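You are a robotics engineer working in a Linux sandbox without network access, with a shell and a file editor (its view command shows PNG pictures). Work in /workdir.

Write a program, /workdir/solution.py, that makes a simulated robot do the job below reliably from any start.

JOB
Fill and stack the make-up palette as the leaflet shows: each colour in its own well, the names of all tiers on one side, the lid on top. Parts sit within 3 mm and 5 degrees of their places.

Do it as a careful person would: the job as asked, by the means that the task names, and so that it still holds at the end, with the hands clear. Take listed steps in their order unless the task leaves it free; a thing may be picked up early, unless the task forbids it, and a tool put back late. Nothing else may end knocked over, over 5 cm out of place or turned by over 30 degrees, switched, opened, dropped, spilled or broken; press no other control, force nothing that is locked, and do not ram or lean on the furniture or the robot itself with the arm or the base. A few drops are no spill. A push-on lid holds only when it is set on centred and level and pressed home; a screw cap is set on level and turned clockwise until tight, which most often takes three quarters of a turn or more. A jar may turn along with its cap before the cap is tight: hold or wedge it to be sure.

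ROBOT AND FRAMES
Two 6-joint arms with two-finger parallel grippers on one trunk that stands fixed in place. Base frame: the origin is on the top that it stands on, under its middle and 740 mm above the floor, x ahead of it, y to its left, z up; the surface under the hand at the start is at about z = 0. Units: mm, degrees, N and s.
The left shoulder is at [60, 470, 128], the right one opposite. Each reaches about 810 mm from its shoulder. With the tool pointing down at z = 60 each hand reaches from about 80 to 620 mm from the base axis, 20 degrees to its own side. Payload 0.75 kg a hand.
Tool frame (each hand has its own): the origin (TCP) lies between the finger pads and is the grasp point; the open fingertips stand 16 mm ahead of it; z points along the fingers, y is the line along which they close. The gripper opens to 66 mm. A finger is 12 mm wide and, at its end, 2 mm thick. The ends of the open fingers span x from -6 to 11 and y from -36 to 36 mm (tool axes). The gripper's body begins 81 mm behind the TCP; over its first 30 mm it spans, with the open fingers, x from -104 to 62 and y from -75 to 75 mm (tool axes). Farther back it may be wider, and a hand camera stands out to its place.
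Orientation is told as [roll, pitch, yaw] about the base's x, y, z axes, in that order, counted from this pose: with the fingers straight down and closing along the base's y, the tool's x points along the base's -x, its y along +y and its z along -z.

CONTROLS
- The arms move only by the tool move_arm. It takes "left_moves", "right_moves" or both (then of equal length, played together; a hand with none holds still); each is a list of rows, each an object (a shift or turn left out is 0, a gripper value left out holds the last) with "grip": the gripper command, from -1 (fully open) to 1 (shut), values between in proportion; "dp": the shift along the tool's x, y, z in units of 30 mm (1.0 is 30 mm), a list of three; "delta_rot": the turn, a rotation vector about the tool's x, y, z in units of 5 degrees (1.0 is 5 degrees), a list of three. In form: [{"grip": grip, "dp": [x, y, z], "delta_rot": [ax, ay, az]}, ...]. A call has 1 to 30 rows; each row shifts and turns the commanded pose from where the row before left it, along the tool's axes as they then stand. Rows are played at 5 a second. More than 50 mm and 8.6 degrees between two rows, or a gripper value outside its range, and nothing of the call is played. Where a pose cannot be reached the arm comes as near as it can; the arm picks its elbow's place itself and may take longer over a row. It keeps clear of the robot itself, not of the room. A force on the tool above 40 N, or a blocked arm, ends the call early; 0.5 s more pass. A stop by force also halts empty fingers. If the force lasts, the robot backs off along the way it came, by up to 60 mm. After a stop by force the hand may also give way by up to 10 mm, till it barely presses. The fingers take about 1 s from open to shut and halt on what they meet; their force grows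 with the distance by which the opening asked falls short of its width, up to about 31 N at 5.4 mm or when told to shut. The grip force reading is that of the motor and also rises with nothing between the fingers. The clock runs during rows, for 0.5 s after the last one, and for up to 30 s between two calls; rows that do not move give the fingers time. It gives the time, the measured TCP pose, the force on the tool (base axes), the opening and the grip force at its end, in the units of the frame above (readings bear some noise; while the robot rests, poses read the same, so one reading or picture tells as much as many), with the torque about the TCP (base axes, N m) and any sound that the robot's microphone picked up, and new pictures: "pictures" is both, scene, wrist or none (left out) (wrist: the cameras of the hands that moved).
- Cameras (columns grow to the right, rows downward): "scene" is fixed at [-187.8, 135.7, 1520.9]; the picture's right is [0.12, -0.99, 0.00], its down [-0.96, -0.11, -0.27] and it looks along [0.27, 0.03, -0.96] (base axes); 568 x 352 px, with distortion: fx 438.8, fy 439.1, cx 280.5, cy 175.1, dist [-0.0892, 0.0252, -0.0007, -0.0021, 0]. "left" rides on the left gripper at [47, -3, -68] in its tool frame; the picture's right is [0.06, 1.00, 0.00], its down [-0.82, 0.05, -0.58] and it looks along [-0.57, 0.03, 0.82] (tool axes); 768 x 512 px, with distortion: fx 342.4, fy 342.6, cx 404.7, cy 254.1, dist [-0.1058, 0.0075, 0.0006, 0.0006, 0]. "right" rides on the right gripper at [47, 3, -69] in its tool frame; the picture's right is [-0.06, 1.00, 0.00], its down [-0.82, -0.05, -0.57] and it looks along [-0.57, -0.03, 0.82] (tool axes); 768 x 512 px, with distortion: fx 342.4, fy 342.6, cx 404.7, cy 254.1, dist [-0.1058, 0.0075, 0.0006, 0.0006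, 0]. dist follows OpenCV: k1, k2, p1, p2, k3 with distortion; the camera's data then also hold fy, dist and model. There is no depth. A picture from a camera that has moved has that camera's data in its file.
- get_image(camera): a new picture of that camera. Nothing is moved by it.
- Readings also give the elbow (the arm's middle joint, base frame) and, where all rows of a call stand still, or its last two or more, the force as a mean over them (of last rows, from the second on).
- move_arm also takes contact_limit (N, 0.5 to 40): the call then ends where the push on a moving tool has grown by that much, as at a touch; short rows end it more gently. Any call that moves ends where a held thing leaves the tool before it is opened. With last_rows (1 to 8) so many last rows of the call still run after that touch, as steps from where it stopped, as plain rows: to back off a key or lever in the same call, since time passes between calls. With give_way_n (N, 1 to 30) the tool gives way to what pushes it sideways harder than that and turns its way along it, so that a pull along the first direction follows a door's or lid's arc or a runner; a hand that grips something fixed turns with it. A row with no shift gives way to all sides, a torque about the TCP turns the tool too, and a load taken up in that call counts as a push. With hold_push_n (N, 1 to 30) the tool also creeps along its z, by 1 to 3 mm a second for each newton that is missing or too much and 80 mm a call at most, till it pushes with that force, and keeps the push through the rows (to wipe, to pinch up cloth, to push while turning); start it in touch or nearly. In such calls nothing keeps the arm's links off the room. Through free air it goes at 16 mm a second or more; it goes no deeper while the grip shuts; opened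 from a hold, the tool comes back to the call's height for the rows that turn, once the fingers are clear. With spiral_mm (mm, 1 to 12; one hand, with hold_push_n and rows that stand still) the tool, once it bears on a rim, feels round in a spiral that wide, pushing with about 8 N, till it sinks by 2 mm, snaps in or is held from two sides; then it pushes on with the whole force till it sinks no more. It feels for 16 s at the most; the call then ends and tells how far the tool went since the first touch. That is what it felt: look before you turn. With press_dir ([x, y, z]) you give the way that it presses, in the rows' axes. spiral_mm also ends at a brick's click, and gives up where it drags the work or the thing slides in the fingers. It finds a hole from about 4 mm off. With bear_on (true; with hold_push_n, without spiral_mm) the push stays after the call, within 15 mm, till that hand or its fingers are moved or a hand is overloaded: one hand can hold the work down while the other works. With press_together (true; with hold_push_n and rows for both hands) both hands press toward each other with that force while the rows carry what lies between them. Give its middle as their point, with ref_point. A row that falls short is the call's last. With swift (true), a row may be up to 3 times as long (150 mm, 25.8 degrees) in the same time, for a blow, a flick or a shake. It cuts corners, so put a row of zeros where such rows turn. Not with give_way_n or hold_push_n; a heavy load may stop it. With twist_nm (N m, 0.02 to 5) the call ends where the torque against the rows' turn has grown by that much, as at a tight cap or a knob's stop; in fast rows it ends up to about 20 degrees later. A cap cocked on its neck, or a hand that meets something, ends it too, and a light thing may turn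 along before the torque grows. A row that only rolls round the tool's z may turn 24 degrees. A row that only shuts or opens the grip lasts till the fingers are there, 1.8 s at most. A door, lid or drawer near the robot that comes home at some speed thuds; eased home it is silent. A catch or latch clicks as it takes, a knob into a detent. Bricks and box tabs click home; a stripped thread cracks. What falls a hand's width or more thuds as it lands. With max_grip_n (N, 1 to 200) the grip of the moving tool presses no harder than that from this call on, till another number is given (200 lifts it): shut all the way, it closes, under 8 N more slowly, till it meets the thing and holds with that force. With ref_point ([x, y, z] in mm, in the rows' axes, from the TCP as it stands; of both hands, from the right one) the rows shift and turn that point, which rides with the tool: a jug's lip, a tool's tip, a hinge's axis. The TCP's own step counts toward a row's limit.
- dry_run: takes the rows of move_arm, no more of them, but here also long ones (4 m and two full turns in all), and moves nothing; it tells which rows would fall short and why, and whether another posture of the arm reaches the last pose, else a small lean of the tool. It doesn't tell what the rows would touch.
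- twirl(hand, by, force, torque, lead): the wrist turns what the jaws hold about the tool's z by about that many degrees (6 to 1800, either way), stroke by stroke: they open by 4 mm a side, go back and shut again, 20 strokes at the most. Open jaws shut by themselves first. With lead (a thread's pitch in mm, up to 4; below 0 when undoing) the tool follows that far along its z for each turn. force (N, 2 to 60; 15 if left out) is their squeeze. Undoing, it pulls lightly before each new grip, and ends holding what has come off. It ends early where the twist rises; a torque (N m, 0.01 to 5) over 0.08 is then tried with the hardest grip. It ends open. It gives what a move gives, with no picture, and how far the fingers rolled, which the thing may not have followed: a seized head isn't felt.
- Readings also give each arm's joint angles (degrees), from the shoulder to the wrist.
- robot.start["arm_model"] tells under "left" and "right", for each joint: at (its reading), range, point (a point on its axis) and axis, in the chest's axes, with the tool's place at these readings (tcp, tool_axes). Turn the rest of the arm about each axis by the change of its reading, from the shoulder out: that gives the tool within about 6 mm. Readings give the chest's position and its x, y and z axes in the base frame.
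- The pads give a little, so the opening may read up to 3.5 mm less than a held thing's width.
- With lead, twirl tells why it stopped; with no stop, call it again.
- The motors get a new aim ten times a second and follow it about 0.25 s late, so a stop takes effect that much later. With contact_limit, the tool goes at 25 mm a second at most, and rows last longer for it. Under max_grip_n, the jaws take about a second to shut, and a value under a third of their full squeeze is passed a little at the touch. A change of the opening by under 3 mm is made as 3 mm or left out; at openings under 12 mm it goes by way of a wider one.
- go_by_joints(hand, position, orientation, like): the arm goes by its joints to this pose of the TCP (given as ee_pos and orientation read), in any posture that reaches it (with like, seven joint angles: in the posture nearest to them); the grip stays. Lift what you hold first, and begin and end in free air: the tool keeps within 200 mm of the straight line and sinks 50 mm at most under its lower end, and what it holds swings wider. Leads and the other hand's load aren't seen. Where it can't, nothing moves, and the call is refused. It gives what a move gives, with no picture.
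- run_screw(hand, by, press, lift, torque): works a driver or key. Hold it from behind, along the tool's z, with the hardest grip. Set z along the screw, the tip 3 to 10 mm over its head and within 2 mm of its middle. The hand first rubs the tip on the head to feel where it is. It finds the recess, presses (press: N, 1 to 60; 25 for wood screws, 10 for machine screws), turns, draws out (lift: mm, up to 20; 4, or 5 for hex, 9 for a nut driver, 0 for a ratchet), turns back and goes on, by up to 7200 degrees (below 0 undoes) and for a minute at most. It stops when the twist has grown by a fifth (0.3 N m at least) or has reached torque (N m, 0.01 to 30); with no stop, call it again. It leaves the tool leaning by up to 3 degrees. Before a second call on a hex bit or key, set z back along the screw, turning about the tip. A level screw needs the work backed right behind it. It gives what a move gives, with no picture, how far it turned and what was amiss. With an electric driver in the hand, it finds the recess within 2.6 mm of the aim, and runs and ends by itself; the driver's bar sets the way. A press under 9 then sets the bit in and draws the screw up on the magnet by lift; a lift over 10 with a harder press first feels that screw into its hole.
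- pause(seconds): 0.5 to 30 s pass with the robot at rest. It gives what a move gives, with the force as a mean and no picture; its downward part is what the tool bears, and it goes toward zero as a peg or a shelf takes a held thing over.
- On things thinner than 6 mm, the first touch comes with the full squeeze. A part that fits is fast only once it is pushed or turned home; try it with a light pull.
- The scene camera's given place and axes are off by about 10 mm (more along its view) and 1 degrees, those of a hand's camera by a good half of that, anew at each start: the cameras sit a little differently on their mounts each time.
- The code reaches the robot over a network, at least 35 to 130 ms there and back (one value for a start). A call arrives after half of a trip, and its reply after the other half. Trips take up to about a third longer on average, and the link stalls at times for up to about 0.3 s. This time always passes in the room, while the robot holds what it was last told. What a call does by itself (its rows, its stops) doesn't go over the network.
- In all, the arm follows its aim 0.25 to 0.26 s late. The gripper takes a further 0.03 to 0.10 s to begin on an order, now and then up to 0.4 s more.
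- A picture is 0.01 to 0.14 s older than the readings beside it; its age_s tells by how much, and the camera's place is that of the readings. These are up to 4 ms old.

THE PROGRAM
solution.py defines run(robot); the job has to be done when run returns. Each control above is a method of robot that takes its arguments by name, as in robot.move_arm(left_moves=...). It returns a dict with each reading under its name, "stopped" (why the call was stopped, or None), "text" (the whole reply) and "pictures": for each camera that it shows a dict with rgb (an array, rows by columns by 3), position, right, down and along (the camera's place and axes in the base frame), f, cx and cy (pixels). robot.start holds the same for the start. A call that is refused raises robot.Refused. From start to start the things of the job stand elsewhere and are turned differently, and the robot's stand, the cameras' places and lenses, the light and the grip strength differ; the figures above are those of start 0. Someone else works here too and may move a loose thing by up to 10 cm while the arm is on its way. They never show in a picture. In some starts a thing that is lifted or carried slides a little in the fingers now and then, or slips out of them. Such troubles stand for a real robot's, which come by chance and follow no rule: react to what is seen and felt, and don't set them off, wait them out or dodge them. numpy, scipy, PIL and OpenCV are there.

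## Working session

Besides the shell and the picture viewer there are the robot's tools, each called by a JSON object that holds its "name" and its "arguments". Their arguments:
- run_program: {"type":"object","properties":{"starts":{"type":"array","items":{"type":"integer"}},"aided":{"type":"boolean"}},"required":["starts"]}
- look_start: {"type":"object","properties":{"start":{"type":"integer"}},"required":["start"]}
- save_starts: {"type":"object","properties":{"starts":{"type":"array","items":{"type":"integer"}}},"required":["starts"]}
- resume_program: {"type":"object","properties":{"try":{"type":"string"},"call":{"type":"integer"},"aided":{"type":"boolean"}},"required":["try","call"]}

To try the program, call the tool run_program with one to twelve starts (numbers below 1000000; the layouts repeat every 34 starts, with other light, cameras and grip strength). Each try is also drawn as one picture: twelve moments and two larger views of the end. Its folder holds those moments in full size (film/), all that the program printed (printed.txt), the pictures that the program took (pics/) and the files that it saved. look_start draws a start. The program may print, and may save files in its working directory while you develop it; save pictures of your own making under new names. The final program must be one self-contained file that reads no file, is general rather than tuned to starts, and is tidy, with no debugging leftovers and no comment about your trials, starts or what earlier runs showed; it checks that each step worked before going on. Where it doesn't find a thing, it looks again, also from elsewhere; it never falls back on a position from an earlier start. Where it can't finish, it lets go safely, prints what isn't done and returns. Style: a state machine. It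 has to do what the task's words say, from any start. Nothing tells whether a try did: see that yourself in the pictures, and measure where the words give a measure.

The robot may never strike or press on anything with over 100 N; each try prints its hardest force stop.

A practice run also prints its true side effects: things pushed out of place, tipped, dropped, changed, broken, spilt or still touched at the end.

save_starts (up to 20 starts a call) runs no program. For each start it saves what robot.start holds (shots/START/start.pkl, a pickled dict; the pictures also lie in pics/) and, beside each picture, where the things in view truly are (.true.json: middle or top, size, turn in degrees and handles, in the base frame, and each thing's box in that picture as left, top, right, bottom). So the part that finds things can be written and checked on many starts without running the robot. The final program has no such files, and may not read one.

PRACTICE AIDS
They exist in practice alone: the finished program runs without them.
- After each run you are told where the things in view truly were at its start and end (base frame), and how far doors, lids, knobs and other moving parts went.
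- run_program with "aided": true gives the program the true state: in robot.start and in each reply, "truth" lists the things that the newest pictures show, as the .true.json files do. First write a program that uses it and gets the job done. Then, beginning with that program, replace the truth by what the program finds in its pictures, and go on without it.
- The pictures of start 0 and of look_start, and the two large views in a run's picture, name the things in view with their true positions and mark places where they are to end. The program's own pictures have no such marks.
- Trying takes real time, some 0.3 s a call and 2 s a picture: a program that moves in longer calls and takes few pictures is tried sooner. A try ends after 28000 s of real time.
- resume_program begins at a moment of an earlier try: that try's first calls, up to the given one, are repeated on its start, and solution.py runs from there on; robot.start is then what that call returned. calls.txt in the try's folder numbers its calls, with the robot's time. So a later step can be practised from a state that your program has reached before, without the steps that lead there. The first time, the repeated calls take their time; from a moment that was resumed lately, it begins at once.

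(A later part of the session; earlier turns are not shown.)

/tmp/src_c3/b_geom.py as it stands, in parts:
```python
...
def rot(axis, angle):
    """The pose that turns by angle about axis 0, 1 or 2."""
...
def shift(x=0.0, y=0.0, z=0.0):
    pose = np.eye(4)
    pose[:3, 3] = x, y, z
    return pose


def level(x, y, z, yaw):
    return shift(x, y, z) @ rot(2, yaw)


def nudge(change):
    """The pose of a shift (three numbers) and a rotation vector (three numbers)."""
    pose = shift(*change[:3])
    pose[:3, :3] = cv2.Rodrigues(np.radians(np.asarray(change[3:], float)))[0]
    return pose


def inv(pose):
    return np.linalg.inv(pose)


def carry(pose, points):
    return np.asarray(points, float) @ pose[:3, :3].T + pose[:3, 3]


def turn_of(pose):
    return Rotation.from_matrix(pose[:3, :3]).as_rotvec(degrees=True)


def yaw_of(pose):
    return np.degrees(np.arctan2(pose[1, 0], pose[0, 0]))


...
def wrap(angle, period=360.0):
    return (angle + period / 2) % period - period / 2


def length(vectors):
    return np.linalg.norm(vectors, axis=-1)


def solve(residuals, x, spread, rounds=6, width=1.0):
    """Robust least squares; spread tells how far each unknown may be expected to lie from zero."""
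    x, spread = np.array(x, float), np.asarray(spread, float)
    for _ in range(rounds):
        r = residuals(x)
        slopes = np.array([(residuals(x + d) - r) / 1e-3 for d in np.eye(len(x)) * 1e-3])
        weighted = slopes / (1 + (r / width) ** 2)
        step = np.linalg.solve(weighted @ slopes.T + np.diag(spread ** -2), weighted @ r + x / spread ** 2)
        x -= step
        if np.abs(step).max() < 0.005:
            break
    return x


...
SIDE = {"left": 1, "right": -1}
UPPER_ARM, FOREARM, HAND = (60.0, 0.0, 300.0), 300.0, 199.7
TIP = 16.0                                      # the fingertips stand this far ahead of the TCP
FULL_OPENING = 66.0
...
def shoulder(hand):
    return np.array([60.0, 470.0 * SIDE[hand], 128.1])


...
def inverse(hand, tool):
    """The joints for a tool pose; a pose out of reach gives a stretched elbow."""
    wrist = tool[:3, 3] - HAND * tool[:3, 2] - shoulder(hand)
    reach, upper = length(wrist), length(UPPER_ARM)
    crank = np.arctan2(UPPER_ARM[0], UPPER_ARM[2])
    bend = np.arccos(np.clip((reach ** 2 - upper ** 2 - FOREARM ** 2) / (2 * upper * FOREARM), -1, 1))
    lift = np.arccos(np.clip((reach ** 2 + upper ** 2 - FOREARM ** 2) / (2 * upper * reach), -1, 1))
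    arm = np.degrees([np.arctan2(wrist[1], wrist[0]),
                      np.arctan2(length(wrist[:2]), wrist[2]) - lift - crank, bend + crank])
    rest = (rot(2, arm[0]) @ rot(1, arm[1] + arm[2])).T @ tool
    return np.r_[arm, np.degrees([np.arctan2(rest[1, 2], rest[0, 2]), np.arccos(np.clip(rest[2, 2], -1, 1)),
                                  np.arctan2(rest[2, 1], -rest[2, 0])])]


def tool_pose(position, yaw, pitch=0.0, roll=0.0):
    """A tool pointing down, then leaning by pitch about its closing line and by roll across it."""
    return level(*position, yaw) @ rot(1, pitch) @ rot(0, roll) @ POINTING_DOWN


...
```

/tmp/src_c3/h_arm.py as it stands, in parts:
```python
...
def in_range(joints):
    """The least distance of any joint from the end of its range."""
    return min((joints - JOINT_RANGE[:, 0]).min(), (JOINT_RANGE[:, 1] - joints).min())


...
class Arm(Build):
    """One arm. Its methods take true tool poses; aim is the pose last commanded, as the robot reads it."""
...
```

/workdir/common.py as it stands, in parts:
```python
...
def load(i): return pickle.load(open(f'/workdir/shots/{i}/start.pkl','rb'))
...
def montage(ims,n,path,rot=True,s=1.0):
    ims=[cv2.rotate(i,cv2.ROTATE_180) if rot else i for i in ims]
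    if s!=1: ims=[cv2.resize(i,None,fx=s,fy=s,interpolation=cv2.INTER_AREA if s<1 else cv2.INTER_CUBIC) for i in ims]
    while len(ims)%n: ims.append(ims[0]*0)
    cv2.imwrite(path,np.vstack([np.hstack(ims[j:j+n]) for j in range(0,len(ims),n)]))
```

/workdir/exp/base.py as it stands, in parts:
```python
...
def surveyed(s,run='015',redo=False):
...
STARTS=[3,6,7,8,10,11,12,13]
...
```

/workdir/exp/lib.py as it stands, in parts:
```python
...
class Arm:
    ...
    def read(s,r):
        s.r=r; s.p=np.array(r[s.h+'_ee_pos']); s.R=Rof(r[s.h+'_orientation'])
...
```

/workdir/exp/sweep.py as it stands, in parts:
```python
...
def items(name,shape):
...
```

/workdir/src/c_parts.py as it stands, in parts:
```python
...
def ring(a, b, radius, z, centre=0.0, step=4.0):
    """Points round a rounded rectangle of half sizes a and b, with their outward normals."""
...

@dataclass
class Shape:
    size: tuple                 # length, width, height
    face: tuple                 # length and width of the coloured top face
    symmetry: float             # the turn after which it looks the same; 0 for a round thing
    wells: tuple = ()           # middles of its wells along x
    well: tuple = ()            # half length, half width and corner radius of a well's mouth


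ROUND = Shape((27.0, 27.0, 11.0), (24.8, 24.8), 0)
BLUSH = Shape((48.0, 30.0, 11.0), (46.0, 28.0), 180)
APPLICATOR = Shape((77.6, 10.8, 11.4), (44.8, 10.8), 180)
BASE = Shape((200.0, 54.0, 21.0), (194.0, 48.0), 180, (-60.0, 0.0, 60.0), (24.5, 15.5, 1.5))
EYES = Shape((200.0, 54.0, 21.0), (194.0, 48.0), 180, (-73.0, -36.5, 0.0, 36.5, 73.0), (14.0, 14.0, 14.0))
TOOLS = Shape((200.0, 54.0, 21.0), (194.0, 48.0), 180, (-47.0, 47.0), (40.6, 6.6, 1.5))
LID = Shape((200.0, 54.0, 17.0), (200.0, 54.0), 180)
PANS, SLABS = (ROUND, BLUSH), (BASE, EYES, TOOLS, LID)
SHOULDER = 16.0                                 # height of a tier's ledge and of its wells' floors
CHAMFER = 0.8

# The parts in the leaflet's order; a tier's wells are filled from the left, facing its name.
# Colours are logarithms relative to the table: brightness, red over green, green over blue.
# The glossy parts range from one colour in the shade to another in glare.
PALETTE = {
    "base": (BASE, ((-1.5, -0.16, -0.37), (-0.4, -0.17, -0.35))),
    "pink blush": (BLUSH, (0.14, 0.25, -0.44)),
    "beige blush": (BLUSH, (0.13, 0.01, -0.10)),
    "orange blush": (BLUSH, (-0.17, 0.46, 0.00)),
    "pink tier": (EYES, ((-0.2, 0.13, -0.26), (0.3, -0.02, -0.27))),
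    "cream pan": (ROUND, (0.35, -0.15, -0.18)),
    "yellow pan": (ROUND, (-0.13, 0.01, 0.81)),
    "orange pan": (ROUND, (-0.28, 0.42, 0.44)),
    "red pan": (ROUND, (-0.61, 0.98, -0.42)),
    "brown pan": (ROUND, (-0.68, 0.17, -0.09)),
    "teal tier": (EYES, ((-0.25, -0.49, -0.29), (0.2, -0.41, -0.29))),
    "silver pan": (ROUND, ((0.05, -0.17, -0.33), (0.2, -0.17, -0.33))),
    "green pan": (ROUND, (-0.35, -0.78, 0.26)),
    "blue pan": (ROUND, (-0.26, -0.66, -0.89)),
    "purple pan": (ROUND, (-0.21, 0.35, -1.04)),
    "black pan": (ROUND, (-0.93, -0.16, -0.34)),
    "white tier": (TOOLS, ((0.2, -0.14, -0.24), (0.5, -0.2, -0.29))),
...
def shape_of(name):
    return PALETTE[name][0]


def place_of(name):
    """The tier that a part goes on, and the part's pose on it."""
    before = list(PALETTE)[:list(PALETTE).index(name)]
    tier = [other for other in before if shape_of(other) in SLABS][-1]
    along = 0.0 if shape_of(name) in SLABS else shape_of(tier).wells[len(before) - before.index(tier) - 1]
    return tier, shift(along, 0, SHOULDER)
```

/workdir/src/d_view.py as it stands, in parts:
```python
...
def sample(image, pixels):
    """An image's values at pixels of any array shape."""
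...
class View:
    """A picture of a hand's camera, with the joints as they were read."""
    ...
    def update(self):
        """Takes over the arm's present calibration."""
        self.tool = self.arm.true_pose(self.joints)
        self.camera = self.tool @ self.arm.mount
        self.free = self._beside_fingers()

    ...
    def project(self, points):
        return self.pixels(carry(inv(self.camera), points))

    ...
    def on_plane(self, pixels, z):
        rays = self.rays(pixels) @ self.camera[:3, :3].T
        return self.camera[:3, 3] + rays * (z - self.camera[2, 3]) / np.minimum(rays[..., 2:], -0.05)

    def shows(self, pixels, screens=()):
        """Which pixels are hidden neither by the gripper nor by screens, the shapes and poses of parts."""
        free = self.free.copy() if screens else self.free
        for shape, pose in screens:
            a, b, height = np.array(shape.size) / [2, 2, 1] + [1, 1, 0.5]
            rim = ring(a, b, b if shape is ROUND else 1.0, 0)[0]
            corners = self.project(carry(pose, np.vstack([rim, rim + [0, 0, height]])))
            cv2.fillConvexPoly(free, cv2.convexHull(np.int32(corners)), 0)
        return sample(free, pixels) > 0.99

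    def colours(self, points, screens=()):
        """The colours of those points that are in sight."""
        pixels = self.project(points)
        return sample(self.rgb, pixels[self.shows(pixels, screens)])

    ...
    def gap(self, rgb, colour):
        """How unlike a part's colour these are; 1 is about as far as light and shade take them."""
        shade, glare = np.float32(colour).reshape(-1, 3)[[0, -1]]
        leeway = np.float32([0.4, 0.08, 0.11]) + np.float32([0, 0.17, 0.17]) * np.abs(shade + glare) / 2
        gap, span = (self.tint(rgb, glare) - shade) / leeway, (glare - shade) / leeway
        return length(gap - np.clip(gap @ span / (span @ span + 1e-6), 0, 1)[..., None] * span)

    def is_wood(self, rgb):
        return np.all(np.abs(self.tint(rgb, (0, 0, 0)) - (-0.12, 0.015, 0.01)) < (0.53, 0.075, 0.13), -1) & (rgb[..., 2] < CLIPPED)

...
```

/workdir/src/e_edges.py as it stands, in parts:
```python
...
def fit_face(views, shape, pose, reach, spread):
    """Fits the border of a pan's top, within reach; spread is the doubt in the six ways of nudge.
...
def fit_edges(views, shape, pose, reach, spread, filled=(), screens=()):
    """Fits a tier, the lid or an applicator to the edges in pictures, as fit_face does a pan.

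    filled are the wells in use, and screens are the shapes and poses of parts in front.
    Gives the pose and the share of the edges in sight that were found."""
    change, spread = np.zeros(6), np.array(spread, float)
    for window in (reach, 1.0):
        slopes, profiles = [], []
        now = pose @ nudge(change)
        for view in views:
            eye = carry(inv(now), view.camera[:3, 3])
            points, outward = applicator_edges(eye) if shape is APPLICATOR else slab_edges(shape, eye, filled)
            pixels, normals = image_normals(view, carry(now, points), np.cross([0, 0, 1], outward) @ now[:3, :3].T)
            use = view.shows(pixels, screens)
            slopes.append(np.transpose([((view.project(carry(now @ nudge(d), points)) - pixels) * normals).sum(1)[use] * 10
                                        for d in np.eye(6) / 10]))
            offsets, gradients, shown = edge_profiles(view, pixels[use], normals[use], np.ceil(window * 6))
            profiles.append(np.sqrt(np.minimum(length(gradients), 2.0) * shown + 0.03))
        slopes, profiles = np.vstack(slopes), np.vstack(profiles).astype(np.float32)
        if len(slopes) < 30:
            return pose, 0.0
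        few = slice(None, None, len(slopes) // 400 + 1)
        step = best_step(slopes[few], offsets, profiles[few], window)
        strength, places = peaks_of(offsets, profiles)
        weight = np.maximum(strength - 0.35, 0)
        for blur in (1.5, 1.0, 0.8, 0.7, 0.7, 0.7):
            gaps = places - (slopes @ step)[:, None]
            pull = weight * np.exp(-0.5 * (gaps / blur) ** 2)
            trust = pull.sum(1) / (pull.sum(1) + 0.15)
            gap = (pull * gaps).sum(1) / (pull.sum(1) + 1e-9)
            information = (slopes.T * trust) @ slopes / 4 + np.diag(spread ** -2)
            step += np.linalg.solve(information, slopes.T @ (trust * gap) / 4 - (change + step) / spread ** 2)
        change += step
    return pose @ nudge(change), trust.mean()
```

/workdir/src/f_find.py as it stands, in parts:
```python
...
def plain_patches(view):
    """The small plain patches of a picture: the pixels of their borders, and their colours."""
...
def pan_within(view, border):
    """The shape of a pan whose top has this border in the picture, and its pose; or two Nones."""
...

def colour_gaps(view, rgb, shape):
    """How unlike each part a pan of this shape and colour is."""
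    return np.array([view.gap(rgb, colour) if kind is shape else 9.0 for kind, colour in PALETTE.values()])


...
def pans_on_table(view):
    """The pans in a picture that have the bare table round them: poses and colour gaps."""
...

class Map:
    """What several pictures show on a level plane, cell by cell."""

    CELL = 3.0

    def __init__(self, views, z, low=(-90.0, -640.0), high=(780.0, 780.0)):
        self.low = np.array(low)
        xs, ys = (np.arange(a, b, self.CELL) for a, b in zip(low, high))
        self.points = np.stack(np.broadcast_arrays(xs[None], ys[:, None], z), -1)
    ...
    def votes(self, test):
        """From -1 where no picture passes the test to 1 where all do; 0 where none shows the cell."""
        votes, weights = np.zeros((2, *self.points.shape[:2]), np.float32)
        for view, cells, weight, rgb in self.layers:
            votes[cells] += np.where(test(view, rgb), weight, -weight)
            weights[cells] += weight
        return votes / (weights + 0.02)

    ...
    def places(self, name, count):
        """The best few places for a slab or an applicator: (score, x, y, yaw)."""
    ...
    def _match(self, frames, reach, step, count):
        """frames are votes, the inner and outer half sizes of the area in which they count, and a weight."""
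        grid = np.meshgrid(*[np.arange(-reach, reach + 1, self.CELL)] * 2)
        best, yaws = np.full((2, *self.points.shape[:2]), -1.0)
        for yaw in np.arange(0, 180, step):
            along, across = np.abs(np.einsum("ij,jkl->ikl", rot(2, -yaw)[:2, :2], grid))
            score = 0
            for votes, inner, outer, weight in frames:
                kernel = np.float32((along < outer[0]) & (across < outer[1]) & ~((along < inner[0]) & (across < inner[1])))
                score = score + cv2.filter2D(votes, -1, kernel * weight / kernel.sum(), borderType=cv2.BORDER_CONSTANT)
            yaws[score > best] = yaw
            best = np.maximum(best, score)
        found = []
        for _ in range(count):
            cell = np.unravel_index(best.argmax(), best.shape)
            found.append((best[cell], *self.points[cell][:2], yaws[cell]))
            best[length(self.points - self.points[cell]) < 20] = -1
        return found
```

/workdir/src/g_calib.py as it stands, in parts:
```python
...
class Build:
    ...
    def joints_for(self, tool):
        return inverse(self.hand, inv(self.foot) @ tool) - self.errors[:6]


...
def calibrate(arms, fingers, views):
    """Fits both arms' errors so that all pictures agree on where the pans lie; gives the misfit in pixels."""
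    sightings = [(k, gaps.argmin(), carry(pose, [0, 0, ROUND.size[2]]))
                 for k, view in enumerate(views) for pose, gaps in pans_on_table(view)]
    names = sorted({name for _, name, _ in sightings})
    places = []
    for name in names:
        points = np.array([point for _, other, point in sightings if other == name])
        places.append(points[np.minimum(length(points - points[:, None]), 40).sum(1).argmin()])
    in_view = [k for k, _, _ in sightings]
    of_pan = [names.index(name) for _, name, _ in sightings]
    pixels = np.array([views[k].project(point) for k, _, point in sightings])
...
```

```bash
cd /workdir; python - <<'E'
p='src/c_parts.py'; s=open(p).read()
i=s.index('@dataclass'); j=s.index('PANS, SLABS')
s=s[:i]+'''@dataclass(frozen=True)
class Shape:
    size: tuple                 # length, width, height
    face: tuple                 # length and width of the coloured top face
    step: int                   # the turn from one way of gripping it to the next
    symmetry: int               # the turn after which it is right in its place again
    force: float                # how hard it is gripped, in N
    wells: tuple = ()           # middles of its wells along x
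    well: tuple = ()            # half length, half width and corner radius of a well's mouth

    def outline(self, margin=0.0, z=0.0):
        a, b = np.array(self.size[:2]) / 2 + margin
        return ring(a, b, b if self is ROUND else max(margin, 1.0), z)[0]


ROUND = Shape((27.0, 27.0, 11.0), (24.8, 24.8), 15, 15, 12.0)
BLUSH = Shape((48.0, 30.0, 11.0), (46.0, 28.0), 90, 180, 12.0)
APPLICATOR = Shape((77.6, 10.8, 11.4), (44.8, 10.8), 180, 180, 12.0)
BASE = Shape((200.0, 54.0, 21.0), (194.0, 48.0), 180, 180, 20.0, (-60.0, 0.0, 60.0), (24.5, 15.5, 1.5))
EYES = Shape((200.0, 54.0, 21.0), (194.0, 48.0), 180, 360, 20.0, (-73.0, -36.5, 0.0, 36.5, 73.0), (14.0, 14.0, 14.0))
TOOLS = Shape((200.0, 54.0, 21.0), (194.0, 48.0), 180, 360, 20.0, (-47.0, 47.0), (40.6, 6.6, 1.5))
LID = Shape((200.0, 54.0, 17.0), (200.0, 54.0), 180, 180, 20.0)
'''+s[j:]
open(p,'w').write(s)

p='src/d_view.py'; s=open(p).read()
s=s.replace('''            a, b, height = np.array(shape.size) / [2, 2, 1] + [1, 1, 0.5]
            rim = ring(a, b, b if shape is ROUND else 1.0, 0)[0]
            corners = self.project(carry(pose, np.vstack([rim, rim + [0, 0, height]])))
''','''            corners = self.project(carry(pose, np.vstack([shape.outline(1.0), shape.outline(1.0, shape.size[2] + 0.5)])))
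''')
open(p,'w').write(s)

p='src/e_edges.py'; s=open(p).read()
s=s.replace("        slopes, profiles = [], []\n","        slopes, profiles, crosswise = [], [], []\n")
s=s.replace("            profiles.append(np.sqrt(np.minimum(length(gradients), 2.0) * shown + 0.03))\n","            profiles.append(np.sqrt(np.minimum(length(gradients), 2.0) * shown + 0.03))\n            crosswise.extend(np.abs(outward[use, 0]) > 0.7)\n")
s=s.replace("        if len(slopes) < 30:","        if len(slopes) < 30 or sum(crosswise) < 4:")
s=s.replace("return pose @ nudge(change), trust.mean()","return pose @ nudge(change), min(trust.mean(), trust[crosswise].mean())")
s=s.replace("Gives the pose and the share of the edges in sight that were found.","Gives the pose and the share that was found of the edges in sight, or of the crosswise ones if less.")
open(p,'w').write(s)

p='src/f_find.py'; s=open(p).read()
i=s.index('def colour_gaps'); j=s.index('class Map')
s=s[:i]+'''@dataclass
class Pan:
    """A pan in a picture; gaps tells how unlike each part's colour it is."""
    view: View
    shape: Shape
    pose: np.ndarray
    gaps: dict

    def names(self):
        """What it may be, the likeliest first."""
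        names = sorted((name for name in PALETTE if shape_of(name) is self.shape), key=self.gaps.get)
        return [name for name in names if self.gaps[name] < min(1.4, self.gaps[names[0]] + 0.35)]

    def on_table(self):
        """Its pose, moved along the line of sight till it lies on the table."""
        height = self.shape.size[2]
        top = self.view.on_plane(self.view.project(carry(self.pose, [0, 0, height])), height)
        return level(*top[:2], 0, yaw_of(self.pose))

    def among_wood(self):
        around = carry(self.on_table(), self.shape.outline(16.0))
        return self.view.is_wood(self.view.colours(around)).sum() >= 0.3 * len(around)


def gaps_of(view, rgb):
    return {name: float(view.gap(rgb, colour)) for name, (_, colour) in PALETTE.items()}


def pans_in(view, highest=0.0):
    """The pans in a picture that lie no higher than highest, as their size tells."""
    eye, pans = view.camera[:3, 3], []
    for border, rgb in plain_patches(view):
        shape, pose = pan_within(view, border)
        if shape and -0.3 * eye[2] < pose[2, 3] < highest + 0.2 * eye[2]:
            pan = Pan(view, shape, pose, gaps_of(view, rgb))
            if pan.names() and all(length(other.on_table() - pan.on_table())[:2].max() > 8 for other in pans):
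                pan.pose, share = fit_face([view], shape, pose, 2.5, (3, 3, 10, 3, 3, 5))
                if share > 0.75:
                    pans.append(pan)
    return pans


def lettering(view, pose):
    """How strong the fine pattern is where a tier would have its name; 0 if that is out of sight."""
    along, up = np.meshgrid(np.arange(-24, 24, 0.5), np.arange(5.5, 11, 1.0))
    pixels = view.project(carry(pose, np.stack([along, np.full_like(along, -BASE.size[1] / 2), up], -1)))
    grey = np.log(sample(view.rgb, pixels).mean(2) + 20)
    return np.median((np.abs(grey - cv2.blur(grey, (13, 1))) * view.shows(pixels)).mean(0))


'''+s[j:]
s=s.replace("all(length(other.on_table() - pan.on_table())[:2].max() > 8 for other in pans)","all(apart(other.on_table(), pan.on_table()) > 8 for other in pans)")
s=s.replace("best[length(self.points - self.points[cell]) < 20] = -1","best[length(self.points - self.points[cell]) < reach / 3] = -1")
open(p,'w').write(s)

p='src/b_geom.py'; s=open(p).read()
s=s.replace('''def solve(''','''def apart(pose, other):
    """The level distance between two poses."""
    return length(pose[:2, 3] - other[:2, 3])


def solve(''')
s=s.replace("reach, upper = length(wrist), length(UPPER_ARM)\n","upper = length(UPPER_ARM)\n    reach = min(length(wrist), upper + FOREARM - 0.5)\n")
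s=s.replace("a pose out of reach gives a stretched elbow","a pose out of reach gives an elbow that is all but stretched")
open(p,'w').write(s)

p='src/g_calib.py'; s=open(p).read()
s=s.replace("""sightings = [(k, gaps.argmin(), carry(pose, [0, 0, ROUND.size[2]]))
                 for k, view in enumerate(views) for pose, gaps in pans_on_table(view)]""","""sightings = [(k, pan.names()[0], carry(pan.on_table(), [0, 0, ROUND.size[2]]))
                 for k, view in enumerate(views) for pan in pans_in(view) if pan.among_wood()]""")
open(p,'w').write(s)
E
cd exp; cat > t31.py <<'E'
from base import *
for s in map(int,sys.argv[1:]):
    arms,views,T=surveyed(s)
    ch=Map(views,20)
    for n in PALETTE:
        if shape_of(n) in SLABS:
            sc,x,y,yaw=ch.places(n,1)[0]
            P=level(x,y,0,yaw); W=sorted([v for v in views if v.shows(v.project(carry(P,[[-60,0,20],[0,0,20],[60,0,20]]))).sum()>1],key=lambda v:length(v.camera[:3,3]-P[:3,3]))[:3]
            P,q=fit_edges(W,shape_of(n),P,4,(4,4,.01,.01,.01,3))
            q1=[fit_edges([w],shape_of(n),P,4,(4,4,1,.01,.01,3))[1] for w in W]
            qb=[fit_edges([w],shape_of(n),P@shift(d),4,(4,4,1,.01,.01,3))[1] for w in W for d in (12,-25)]
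            if n in T and abs(wrap(T[n]['yaw']-yaw_of(P)))>90: P=P@rot(2,180)
            L=[[],[]]
            for side in (0,1):
                F=P@rot(2,180*side)
                for v in views:
                    e=carry(inv(F),v.camera[:3,3])-[0,-27,8]; r=-e[1]/length(e)*342/length(e)
                    if r>0.7 and v.shows(v.project(carry(F,[[-24,-27,8],[24,-27,8]]))).all(): L[side].append(round(float(lettering(v,F)),3))
            print(s,f'{n:10s} q{q:.2f}',np.array(q1),'wrong',np.array(qb),*(L if n!='lid' else ''),'' if n in T else '?')
    del views,ch
E
timeout 560 python t31.py 8 6 13 3
```

```text
8 base       q0.68 [0.72 0.74 0.73] wrong [0.37 0.17 0.31 0.2  0.36 0.22] [] [] 
8 pink tier  q0.67 [0.71 0.68 0.72] wrong [0.27 0.25 0.28 0.24 0.42 0.38] [] [] 
8 teal tier  q0.67 [0.68 0.63 0.76] wrong [0.2  0.23 0.22 0.21 0.35 0.36] [] [] 
8 white tier q0.61 [0.64 0.66 0.56] wrong [0.25 0.21 0.18 0.18 0.21 0.27] [] [] 
8 lid        q0.76 [0.75 0.85 0.71] wrong [0.13 0.16 0.09 0.21 0.33 0.2 ] ?
6 base       q0.75 [0.8  0.64 0.8 ] wrong [0.41 0.17 0.55 0.28 0.5  0.19] [] [0.014] 
6 pink tier  q0.70 [0.67 0.77 0.71] wrong [0.31 0.21 0.4  0.38 0.19 0.16] [0.071] [] 
6 teal tier  q0.64 [0.68 0.71 0.68] wrong [0.28 0.32 0.28 0.29 0.33 0.29] [] [0.005] 
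6 white tier q0.72 [0.74 0.73 0.63] wrong [0.41 0.25 0.23 0.3  0.36 0.28] [] [] 
6 lid        q0.79 [0.84 0.85 0.81] wrong [0.29 0.25 0.36 0.22 0.43 0.3 ] ?
13 base       q0.67 [0.67 0.77 0.65] wrong [0.37 0.23 0.39 0.13 0.43 0.41] [] [0.006] 
13 pink tier  q0.69 [0.68 0.68 0.78] wrong [0.13 0.12 0.22 0.21 0.28 0.34] [] [] 
13 teal tier  q0.77 [0.73 0.8  0.8 ] wrong [0.22 0.21 0.31 0.29 0.4  0.34] [] [] 
13 white tier q0.64 [0.66 0.64 0.71] wrong [0.38 0.27 0.44 0.18 0.39 0.18] [] [] ?
13 lid        q0.83 [0.84 0.83 0.87] wrong [0.31 0.2  0.32 0.34 0.36 0.26] ?
3 base       q0.68 [0.71 0.73 0.76] wrong [0.35 0.33 0.46 0.35 0.4  0.28] [0.166] [] 
3 pink tier  q0.74 [0.75 0.76 0.77] wrong [0.31 0.29 0.22 0.27 0.27 0.3 ] [] [] 
3 teal tier  q0.74 [0.79 0.77 0.77] wrong [0.32 0.36 0.22 0.29 0.4  0.41] [] [] 
3 white tier q0.69 [0.67 0.48 0.75] wrong [0.28 0.36 0.   0.53 0.35 0.33] [0.039, 0.086] [] 
3 lid        q0.83 [0.85 0.   0.84] wrong [0.15 0.3  0.   0.35 0.47 0.21] ?
```

```bash
cd /workdir; cat > src/i_table.py <<'E'

# --------------------------------------------------------------------------------------- the table

def refit(views, name, pose, reach, rise=1.0, tilt=0.01, filled=(), screens=()):
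    """Fits a part to pictures, near a pose whose height and tilt are in doubt by so much.

    Gives the pose and how well it is borne out: over 0.5 where the part is there."""
    shape, colour = PALETTE[name]
    spread = np.array([reach, reach, rise, tilt, tilt, reach])
    if shape in PANS:
        pose, share = fit_face(views, shape, pose, reach, spread)
        points = ring(7, 7, 7, shape.size[2], step=2.0)[0]
    else:
        pose, share = fit_edges(views, shape, pose, reach, spread, filled, screens)
        points = ring(20, 2, 1, 11)[0] if shape is APPLICATOR else ring(92, 20, 1, shape.size[2])[0]
    for view in views:
        rgb = view.colours(carry(pose, points), screens)
        if len(rgb) > 5 and shape in PANS:
            share *= name in Pan(view, shape, pose, gaps_of(view, np.median(rgb, 0))).names()
        elif len(rgb) > 5:
            share *= np.median(view.gap(rgb, colour)) < 1.8
    return pose, share


def flat(pose, z):
    return level(*pose[:2, 3], z, yaw_of(pose))


class Table:
    """Where the parts were last seen, which of them are in the palette, and what else stands in the way."""

    LEAN = 0.5                                  # the leaflet leans back by this much of its height
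    PITCH_OF_CELLS = Map.CELL

    def __init__(self, views):
        self.poses, self.seated = {}, []
        chart = Map(views, 0.0)
        cluttered = np.uint8((chart.votes(View.is_wood) < 0.3) & (chart.points[..., 0] > 440))
        fixed = cv2.morphologyEx(cluttered, cv2.MORPH_OPEN, cv2.getStructuringElement(cv2.MORPH_ELLIPSE, (33, 33)))
        self.corner = chart.low
        self.open_space = cv2.distanceTransform(1 - fixed, cv2.DIST_L2, 5) * Map.CELL
        ahead = chart.points[(fixed > 0) & (np.abs(chart.points[..., 1]) < 400), 0]
        self.front = ahead.min(initial=chart.points[..., 0].max())
        self.note_pans(views)
        for name in PALETTE:
            if name not in self.poses:
                self.find(views, name)

    @property
    def top(self):
        """The highest slab of the palette."""
        return [name for name in self.seated if shape_of(name) in SLABS][-1]

    @property
    def height(self):
        return max(pose[2, 3] + shape_of(name).size[2] for name, pose in self.poses.items())

    def seat(self, name):
        tier, place = place_of(name)
        return self.poses[tier] @ place

    def from_fixtures(self, points):
        """How far points are from the leaflet and the other things at the back, and from the robot's pole and feet."""
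        cells = (points[..., :2] - self.LEAN * points[..., 2:] * [1, 0] - self.corner) / Map.CELL
        last = np.array(self.open_space.shape[::-1]) - 1
        gaps = [sample(self.open_space, np.clip(cells, 0, last)), length(points[..., :2]) - 50]
        return np.min(gaps + [length(points[..., :2] - shoulder(hand)[:2]) - 85 for hand in SIDE], 0)

    def from_part(self, points, name):
        shape, local = shape_of(name), carry(inv(self.poses[name]), points)
        radius = shape.size[1] / 2 if shape is ROUND else 0.0
        out = np.abs(local[..., :2]) - np.array(shape.size[:2]) / 2 + radius
        return np.maximum(length(np.maximum(out, 0)) + np.minimum(out.max(-1), 0) - radius, local[..., 2] - shape.size[2])

    def clearance(self, points, ignore=()):
        return np.min([self.from_fixtures(points), *(self.from_part(points, name) for name in self.poses if name not in ignore)], 0)

    def note(self, name, pose):
        """Notes a part's pose, turned as nearly as before as its looks allow."""
        if name in self.poses:
            turn = yaw_of(self.poses[name]) - yaw_of(pose)
            pose = pose @ rot(2, turn if shape_of(name) is ROUND else 180 * np.round(turn / 180))
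        self.poses[name] = pose

    def note_pans(self, views, but=None):
        """Notes the loose pans that the pictures show beyond doubt, each where most of them show it."""
        seen = {}
        for view in views:
            for pan in pans_in(view):
                if len(pan.names()) == 1 and pan.among_wood() and self.from_fixtures(pan.on_table()[:3, 3]) > 0:
                    seen.setdefault(pan.names()[0], []).insert(0, pan.on_table())
        for name, poses in seen.items():
            if name not in self.seated and name != but:
                self.note(name, min(poses, key=lambda pose: sum(min(apart(pose, other), 8) for other in poses)))

    def find(self, views, name, heights=(0.0,)):
        """Looks for a part anywhere in the pictures, lying at about one of the heights; tells whether it is there."""
        shape = shape_of(name)
        found = self._pans(views, name, max(heights)) if shape in PANS else self._long_parts(views, name, heights)
        for pose in found:
            if self.from_fixtures(pose[:3, 3]) > 0:
                self.note(name, pose)
                return True
        return False

    def _pans(self, views, name, highest):
        for view in views[::-1]:
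            for pan in pans_in(view, highest):
                raised = pan.pose[2, 3] > 0.12 * length(view.camera[:3, 3] - pan.pose[:3, 3])
                pose = pan.pose if raised else pan.on_table()
                rivals = [other for other in self.poses if other != name and pan.gaps[other] < pan.gaps[name] + 0.2]
                line = np.linspace(pan.on_table()[:3, 3], pan.pose[:3, 3], 5) * [1, 1, 0]
                if name in pan.names() and all(self.from_part(line, other).min() > -2 for other in rivals):
                    yield pose

    def _long_parts(self, views, name, heights):
        shape = shape_of(name)
        twins = [pose for other, pose in self.poses.items() if other != name and PALETTE[other] == PALETTE[name]]
        for z in heights:
            for score, x, y, yaw in Map(views, z + (6 if shape is APPLICATOR else 19)).places(name, 3):
                pose = level(x, y, z, yaw)
                if score > 0.3 and all(apart(pose, twin) > 10 for twin in twins):
                    marks = carry(pose, np.linspace(-0.4, 0.4, 5)[:, None] * [shape.size[0], 0, 0])
                    near = sorted(views, key=lambda view: length(view.camera[:3, 3] - pose[:3, 3]) / (len(view.colours(marks)) + 0.1))
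                    pose, share = refit(near[:2], name, pose, 5.0)
                    if share > 0.5:
                        yield flat(pose, z)

    def move_stack(self, pose):
        """Notes where the palette's highest slab is, and with it all that is in the palette."""
        change = pose @ inv(self.poses[self.top])
        for name in self.seated:
            self.poses[name] = change @ self.poses[name]

    def sight_stack(self, views, screens=()):
        """Measures anew where the palette stands; tells whether the pictures show it near where it stood."""
        top = self.top
        inside = [name for name in self.seated[self.seated.index(top) + 1:]]
        filled = [place_of(name)[1][0, 3] for name in inside]
        screens = [*screens, *((shape_of(name), self.poses[name]) for name in inside)]
        z = SHOULDER * (sum(shape_of(name) in SLABS for name in self.seated) - 1)
        pose, share = refit(views, top, flat(self.poses[top], z), 5.0, 0.7, filled=filled, screens=screens)
        log('stack', pose[:3, 3], yaw_of(pose), 'moved', (inv(self.poses[top]) @ pose)[:3, 3], 'q', share)
        if share > 0.45:
            self.move_stack(pose)
        return share > 0.45
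E
cat > src/j_plan.py <<'E'

# ---------------------------------------------------------------------------------------- planning

PAD = np.array([3.5, 0.0, 13.0])                # the spot between the fingertips that grips (tool frame)
GRIP_HEIGHT = 8.5                               # how far above its underside a part is gripped
PITCHES = (0, -10, -20, -28, -35)
HOVER = 50.0
RELAY_COST = 6.0

# Points of the gripper's +y half when it is shut: x, y, z, whether they open with it, and the room they want.
GRIPPER = np.array([(x, y, z, opens, room) for xs, ys, z, opens, room in [
    ((-1.3, 3.7, 8.7), (0, 2), 16, 1, 4), ((-5, 11), (5,), 6, 1, 4), ((-10, 14), (12,), -8, 1, 5),
    ((-19, 19), (22,), -32, 1, 8), ((-20, 30), (30, 50), -41, 1, 8), ((40, 62), (0, 20), -58, 0, 10),
    ((-104, -50, 0, 62), (0, 40, 75), -81, 0, 20), ((-104, 62), (0, 75), -125, 0, 20),
    ((-45, 45), (0, 45), -200, 0, 20)] for x in xs for y in ys], float)


def grasp_at(turn, pitch):
    """The tool's pose in the frame of a part that it grips."""
    return tool_pose((0, 0, GRIP_HEIGHT), turn, pitch) @ shift(*-PAD)


def width_across(name, turn):
    shape = shape_of(name)
    return shape.size[0] if shape is BLUSH and turn % 180 else shape.size[1]


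def strain(arm, tool):
    """The cost of a tool pose to the arm; it is infinite beyond the joints' ranges."""
    room = in_range(arm.joints_for(tool))
    return max(14 - room, 0) ** 2 / 20 if room > 0 else np.inf


def crowding(table, tools, openings, ignore=()):
    """The cost of tool poses for coming near other things."""
    half = GRIPPER[:, :3] + np.multiply.outer(np.array(openings) / 2, GRIPPER[:, 3:4] * [0, 1, 0])
    points = np.array([carry(tool, np.vstack([own, own * [1, -1, 1]])) for tool, own in zip(tools, half)])
    room = (table.clearance(points, ignore) / np.tile(GRIPPER[:, 4], 2)).min(1)
    return 12 * np.maximum(1 - room, 0) ** 2


@dataclass
class Plan:
    """How a part is moved: the arm, its grasp, and the part's turn on its seat or on a free spot."""
    cost: float
    arm: Arm
    turn: int
    pitch: int
    end_turn: int
    spot: np.ndarray = None

    @property
    def grasp(self):
        return grasp_at(self.turn, self.pitch)


class Planner:
    def __init__(self, arms, table):
        self.arms, self.table = arms, table
        self.failed = []                        # the tool poses with which a part could not be taken or put

    def holds(self, name, pose, ignore):
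        """For each way of holding a part (arm, pitch, turn), the least cost of doing so at a pose, and the turn."""
        shape = shape_of(name)
        ways = list(itertools.product(PITCHES, range(0, 360, shape.step)))
        tools = [pose @ grasp_at(turn, pitch) for pitch, turn in ways]
        openings = [min(width_across(name, turn) + 14, FULL_OPENING) for _, turn in ways]
        best = {}
        for (pitch, turn), tool, cost in zip(ways, tools, crowding(self.table, tools, openings, ignore)):
            cost += (pitch / 13) ** 2 + (width_across(name, turn) > shape.size[1])
            cost += sum(5 * (apart(tool, other) < 15 and length(turn_of(inv(tool) @ other)) < 25) for other in self.failed)
            for arm in self.arms:
                total = cost + max(strain(arm, tool), strain(arm, shift(z=HOVER) @ tool))
                hold = arm, pitch, turn % shape.symmetry
                best[hold] = min(best.get(hold, (np.inf, 0)), (total, turn))
        return best

    @staticmethod
    def join(start, end, spot=None):
        """The best plan for the holds at two places."""
        hold = min(start, key=lambda hold: start[hold][0] + end[hold][0])
        return Plan(start[hold][0] + end[hold][0], hold[0], start[hold][1], hold[1], end[hold][1] - start[hold][1], spot)

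    def free_spots(self, name, count):
        """Poses on the bare table that both arms reach, the handiest first."""
        shape = shape_of(name)
        spots = [level(x, y, 0, yaw) for x in range(120, 440, 20) for y in range(-140, 141, 20)
                 for yaw in range(0, 180, 180 if shape is ROUND else 30)]
        outlines = np.array([carry(spot, shape.outline(z=1.0)[::2]) for spot in spots])
        room = self.table.clearance(outlines, [name]).min(1)
        reach = np.max([length(outlines[..., :2] - shoulder(hand)[:2]).max(1) for hand in SIDE], 0)
        chosen = []
        for k in np.argsort(reach + 4 * np.maximum(40 - room, 0)):
            if room[k] > 16 and all(apart(spots[k], other) > 50 or abs(yaw_of(spots[k]) - yaw_of(other)) > 40 for other in chosen):
                chosen.append(spots[k])
                if len(chosen) == count:
                    break
        return chosen

    def to_seat(self, name):
        """The plan that takes a part to its seat, or first to a free spot where it can be gripped anew."""
        start = self.holds(name, flat(self.table.poses[name], self.table.poses[name][2, 3]), [name])
        end = self.holds(name, self.table.seat(name), [name, place_of(name)[0]])
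        plans = [self.join(start, end)]
        if plans[0].cost > RELAY_COST:
            for spot in self.free_spots(name, 6):
                between_them = self.holds(name, spot, [name])
                plans.append(self.join(start, between_them, spot))
                plans[-1].cost += self.join(between_them, end).cost + RELAY_COST
        return min(plans, key=lambda plan: plan.cost)

    def vantages(self, point, distance, yaws, pitches):
        """The arms and tool poses that show a point between the open fingers, with their costs, the best first."""
        ways = list(itertools.product(yaws, pitches))
        tools = [tool_pose(point, yaw, pitch) @ shift(0.5 * distance, 0, -0.87 * distance - TIP) for yaw, pitch, in ways]
        costs = crowding(self.table, [shift(z=-15) @ tool for tool in tools], [FULL_OPENING] * len(tools))
        found = [(cost + strain(arm, tool) + k / 100, arm, tool) for k, (tool, cost) in enumerate(zip(tools, costs)) for arm in self.arms]
        return sorted((entry for entry in found if entry[0] < 12), key=lambda entry: entry[0])
E
cd exp; cat >> base.py <<'E'
def log(*a): print(*a)
E
cat > t32.py <<'E'
from base import *
ims=[]
for s in map(int,sys.argv[1:]):
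    arms,views,T=surveyed(s); t0=time.time(); tb=Table(views)
    print(s,'t',round(time.time()-t0),'front',tb.front,'missing',[n for n in PALETTE if n not in tb.poses],'off',[(n,round(length(tb.poses[n][:2,3]-T[n]['centre'][:2]))) for n in T if n in tb.poses and length(tb.poses[n][:2,3]-T[n]['centre'][:2])>7])
    ch=Map(views,0); im=np.uint8(127+100*ch.votes(View.is_wood)); im=np.dstack([im,im,np.where(tb.open_space<=0,255,im)]).astype(np.uint8)
    for n,p in tb.poses.items(): cv2.polylines(im,[np.int32((carry(p,shape_of(n).outline())[:,:2]-ch.low)/3)],True,(0,255,0))
    ims.append(np.ascontiguousarray(im.transpose(1,0,2)[::-1,::-1]))
    pickle.dump(tb.__dict__,open(f'../v/table{s}.pkl','wb')); del views,ch
montage(ims,3,'../v/m.png',rot=False)
E
timeout 570 python t32.py 3 6 7 8 10 11 12 13
```

```text
3 t 23 front 567.0 missing [] off []
6 t 23 front 552.0 missing [] off []
7 t 22 front 564.0 missing [] off [('black pan', 7)]
8 t 23 front 522.0 missing [] off []
10 t 21 front 564.0 missing [] off []
11 t 22 front 570.0 missing [] off [('blue pan', 8)]
12 t 23 front 561.0 missing [] off []
13 t 23 front 519.0 missing [] off []
```

View /workdir/v/m.png

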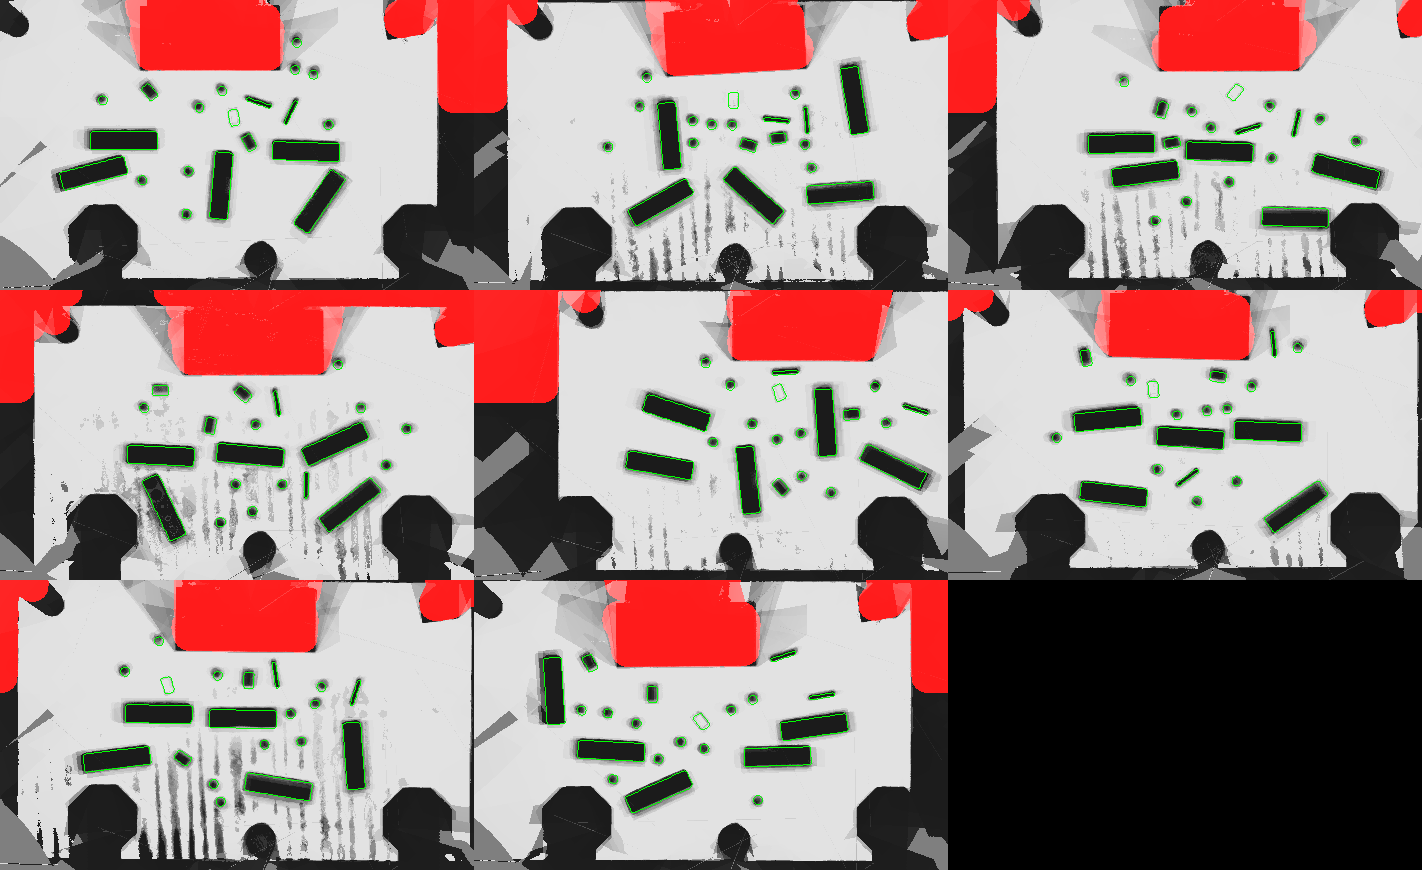

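```bash
cd /workdir; sed -i 's/cv2.getStructuringElement(cv2.MORPH_ELLIPSE, (33, 33))/np.ones((31, 31))/; /PITCH_OF_CELLS/d' src/i_table.py; cd exp; cat > t33.py <<'E'
from base import *
class R: start=load(0)
arms=[Arm(R,h) for h in SIDE]
def sim(s,move,flip):
    tb=Table.__new__(Table); tb.__dict__.update(pickle.load(open(f'../v/table{s}.pkl','rb'))); pl=Planner(arms,tb); out=[]
    tb.poses['base']=tb.poses['base']@rot(2,180*flip)
    b0=tb.poses['base']
    if move:
        S=pl.free_spots('base',1)
        if S: tb.poses['base']=S[0]@rot(2,180*flip)
    tb.seated=['base']; tot=0; t0=time.time()
    for n in list(PALETTE)[1:]:
        for k in range(3):
            p=pl.to_seat(n)
            if p.spot is None: break
            tb.poses[n]=p.spot@rot(2,p.end_turn); out.append(f'[{n} relay {p.pitch} {p.cost:.0f}]'); tot+=1
        if p.cost>3: out.append(f'{n} {p.arm.hand[0]}{p.pitch} {p.cost:.0f};')
        tb.poses[n]=tb.seat(n); tb.seated.append(n)
    b=tb.poses['base']; print(s,'move' if move else 'stay',b[:2,3].round(),round(yaw_of(b)),'relays',tot,'t',round(time.time()-t0),*out)
for s in STARTS:
    for move in (0,1): sim(s,move,s%2)
E
timeout 570 python t33.py
```

```text
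3 stay [223. 118.] -5 relays 3 t 3 yellow pan r-35 17; red pan r-20 5; blue pan r-20 5; [white tier relay 0 6] first applicator l-20 9; [second applicator relay 0 6] [lid relay 0 6]
3 move [160.  40.] -30 relays 0 t 2 pink blush l0 6; yellow pan r-35 17; blue pan r-20 5; first applicator r-35 22;
6 stay [193. -57.] 48 relays 0 t 1 beige blush l-20 5;
6 move [180. -20.] 30 relays 0 t 2 pink blush r0 14; beige blush l-20 5; first applicator r0 10;
7 stay [324. -33.] -92 relays 0 t 1 beige blush r-20 5; orange blush l-20 5; first applicator r-28 10;
7 move [180.   0.] 180 relays 0 t 2 beige blush r-20 5; brown pan r-35 14; black pan r-35 14;
8 stay [284.  31.] 85 relays 0 t 2 yellow pan r-28 10; brown pan r-20 5;
8 move [280.  20.] 90 relays 0 t 2 yellow pan r-28 10;
10 stay [209. -40.] 6 relays 0 t 1 orange pan l-20 5; red pan l-20 5; second applicator r0 5;
10 move [180. -20.] 30 relays 0 t 2 pink blush r0 14; orange pan l-20 5; red pan l-20 5; first applicator r0 10; second applicator r0 5;
11 stay [334.  54.] -94 relays 1 t 3 pink blush r-20 7; orange blush l-28 10; yellow pan l-20 5; [silver pan relay 0 6] second applicator r-20 17;
11 move [120. -60.] -150 relays 1 t 6 pink blush r-20 5; beige blush l0 10; orange blush l0 21; pink tier l-35 27; red pan l0 3; brown pan l0 9; teal tier l-35 22; purple pan l0 3; black pan l0 11; white tier r-35 22; first applicator l-20 6; [second applicator relay -20 37] second applicator l0 15; lid r-35 22;
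12 stay [363.  53.] 90 relays 1 t 2 red pan l-20 5; brown pan l0 5; [second applicator relay -10 7] lid r-20 5;
12 move [320.  60.] 150 relays 3 t 2 brown pan l0 5; [first applicator relay 0 6] [second applicator relay -10 8] [lid relay 0 6]
13 stay [145. 226.] -66 relays 3 t 3 silver pan l-20 5; [white tier relay 0 6] [first applicator relay 0 6] second applicator r-35 14; [lid relay 0 6]
13 move [140.  80.] -30 relays 0 t 2 second applicator r-28 12;
```

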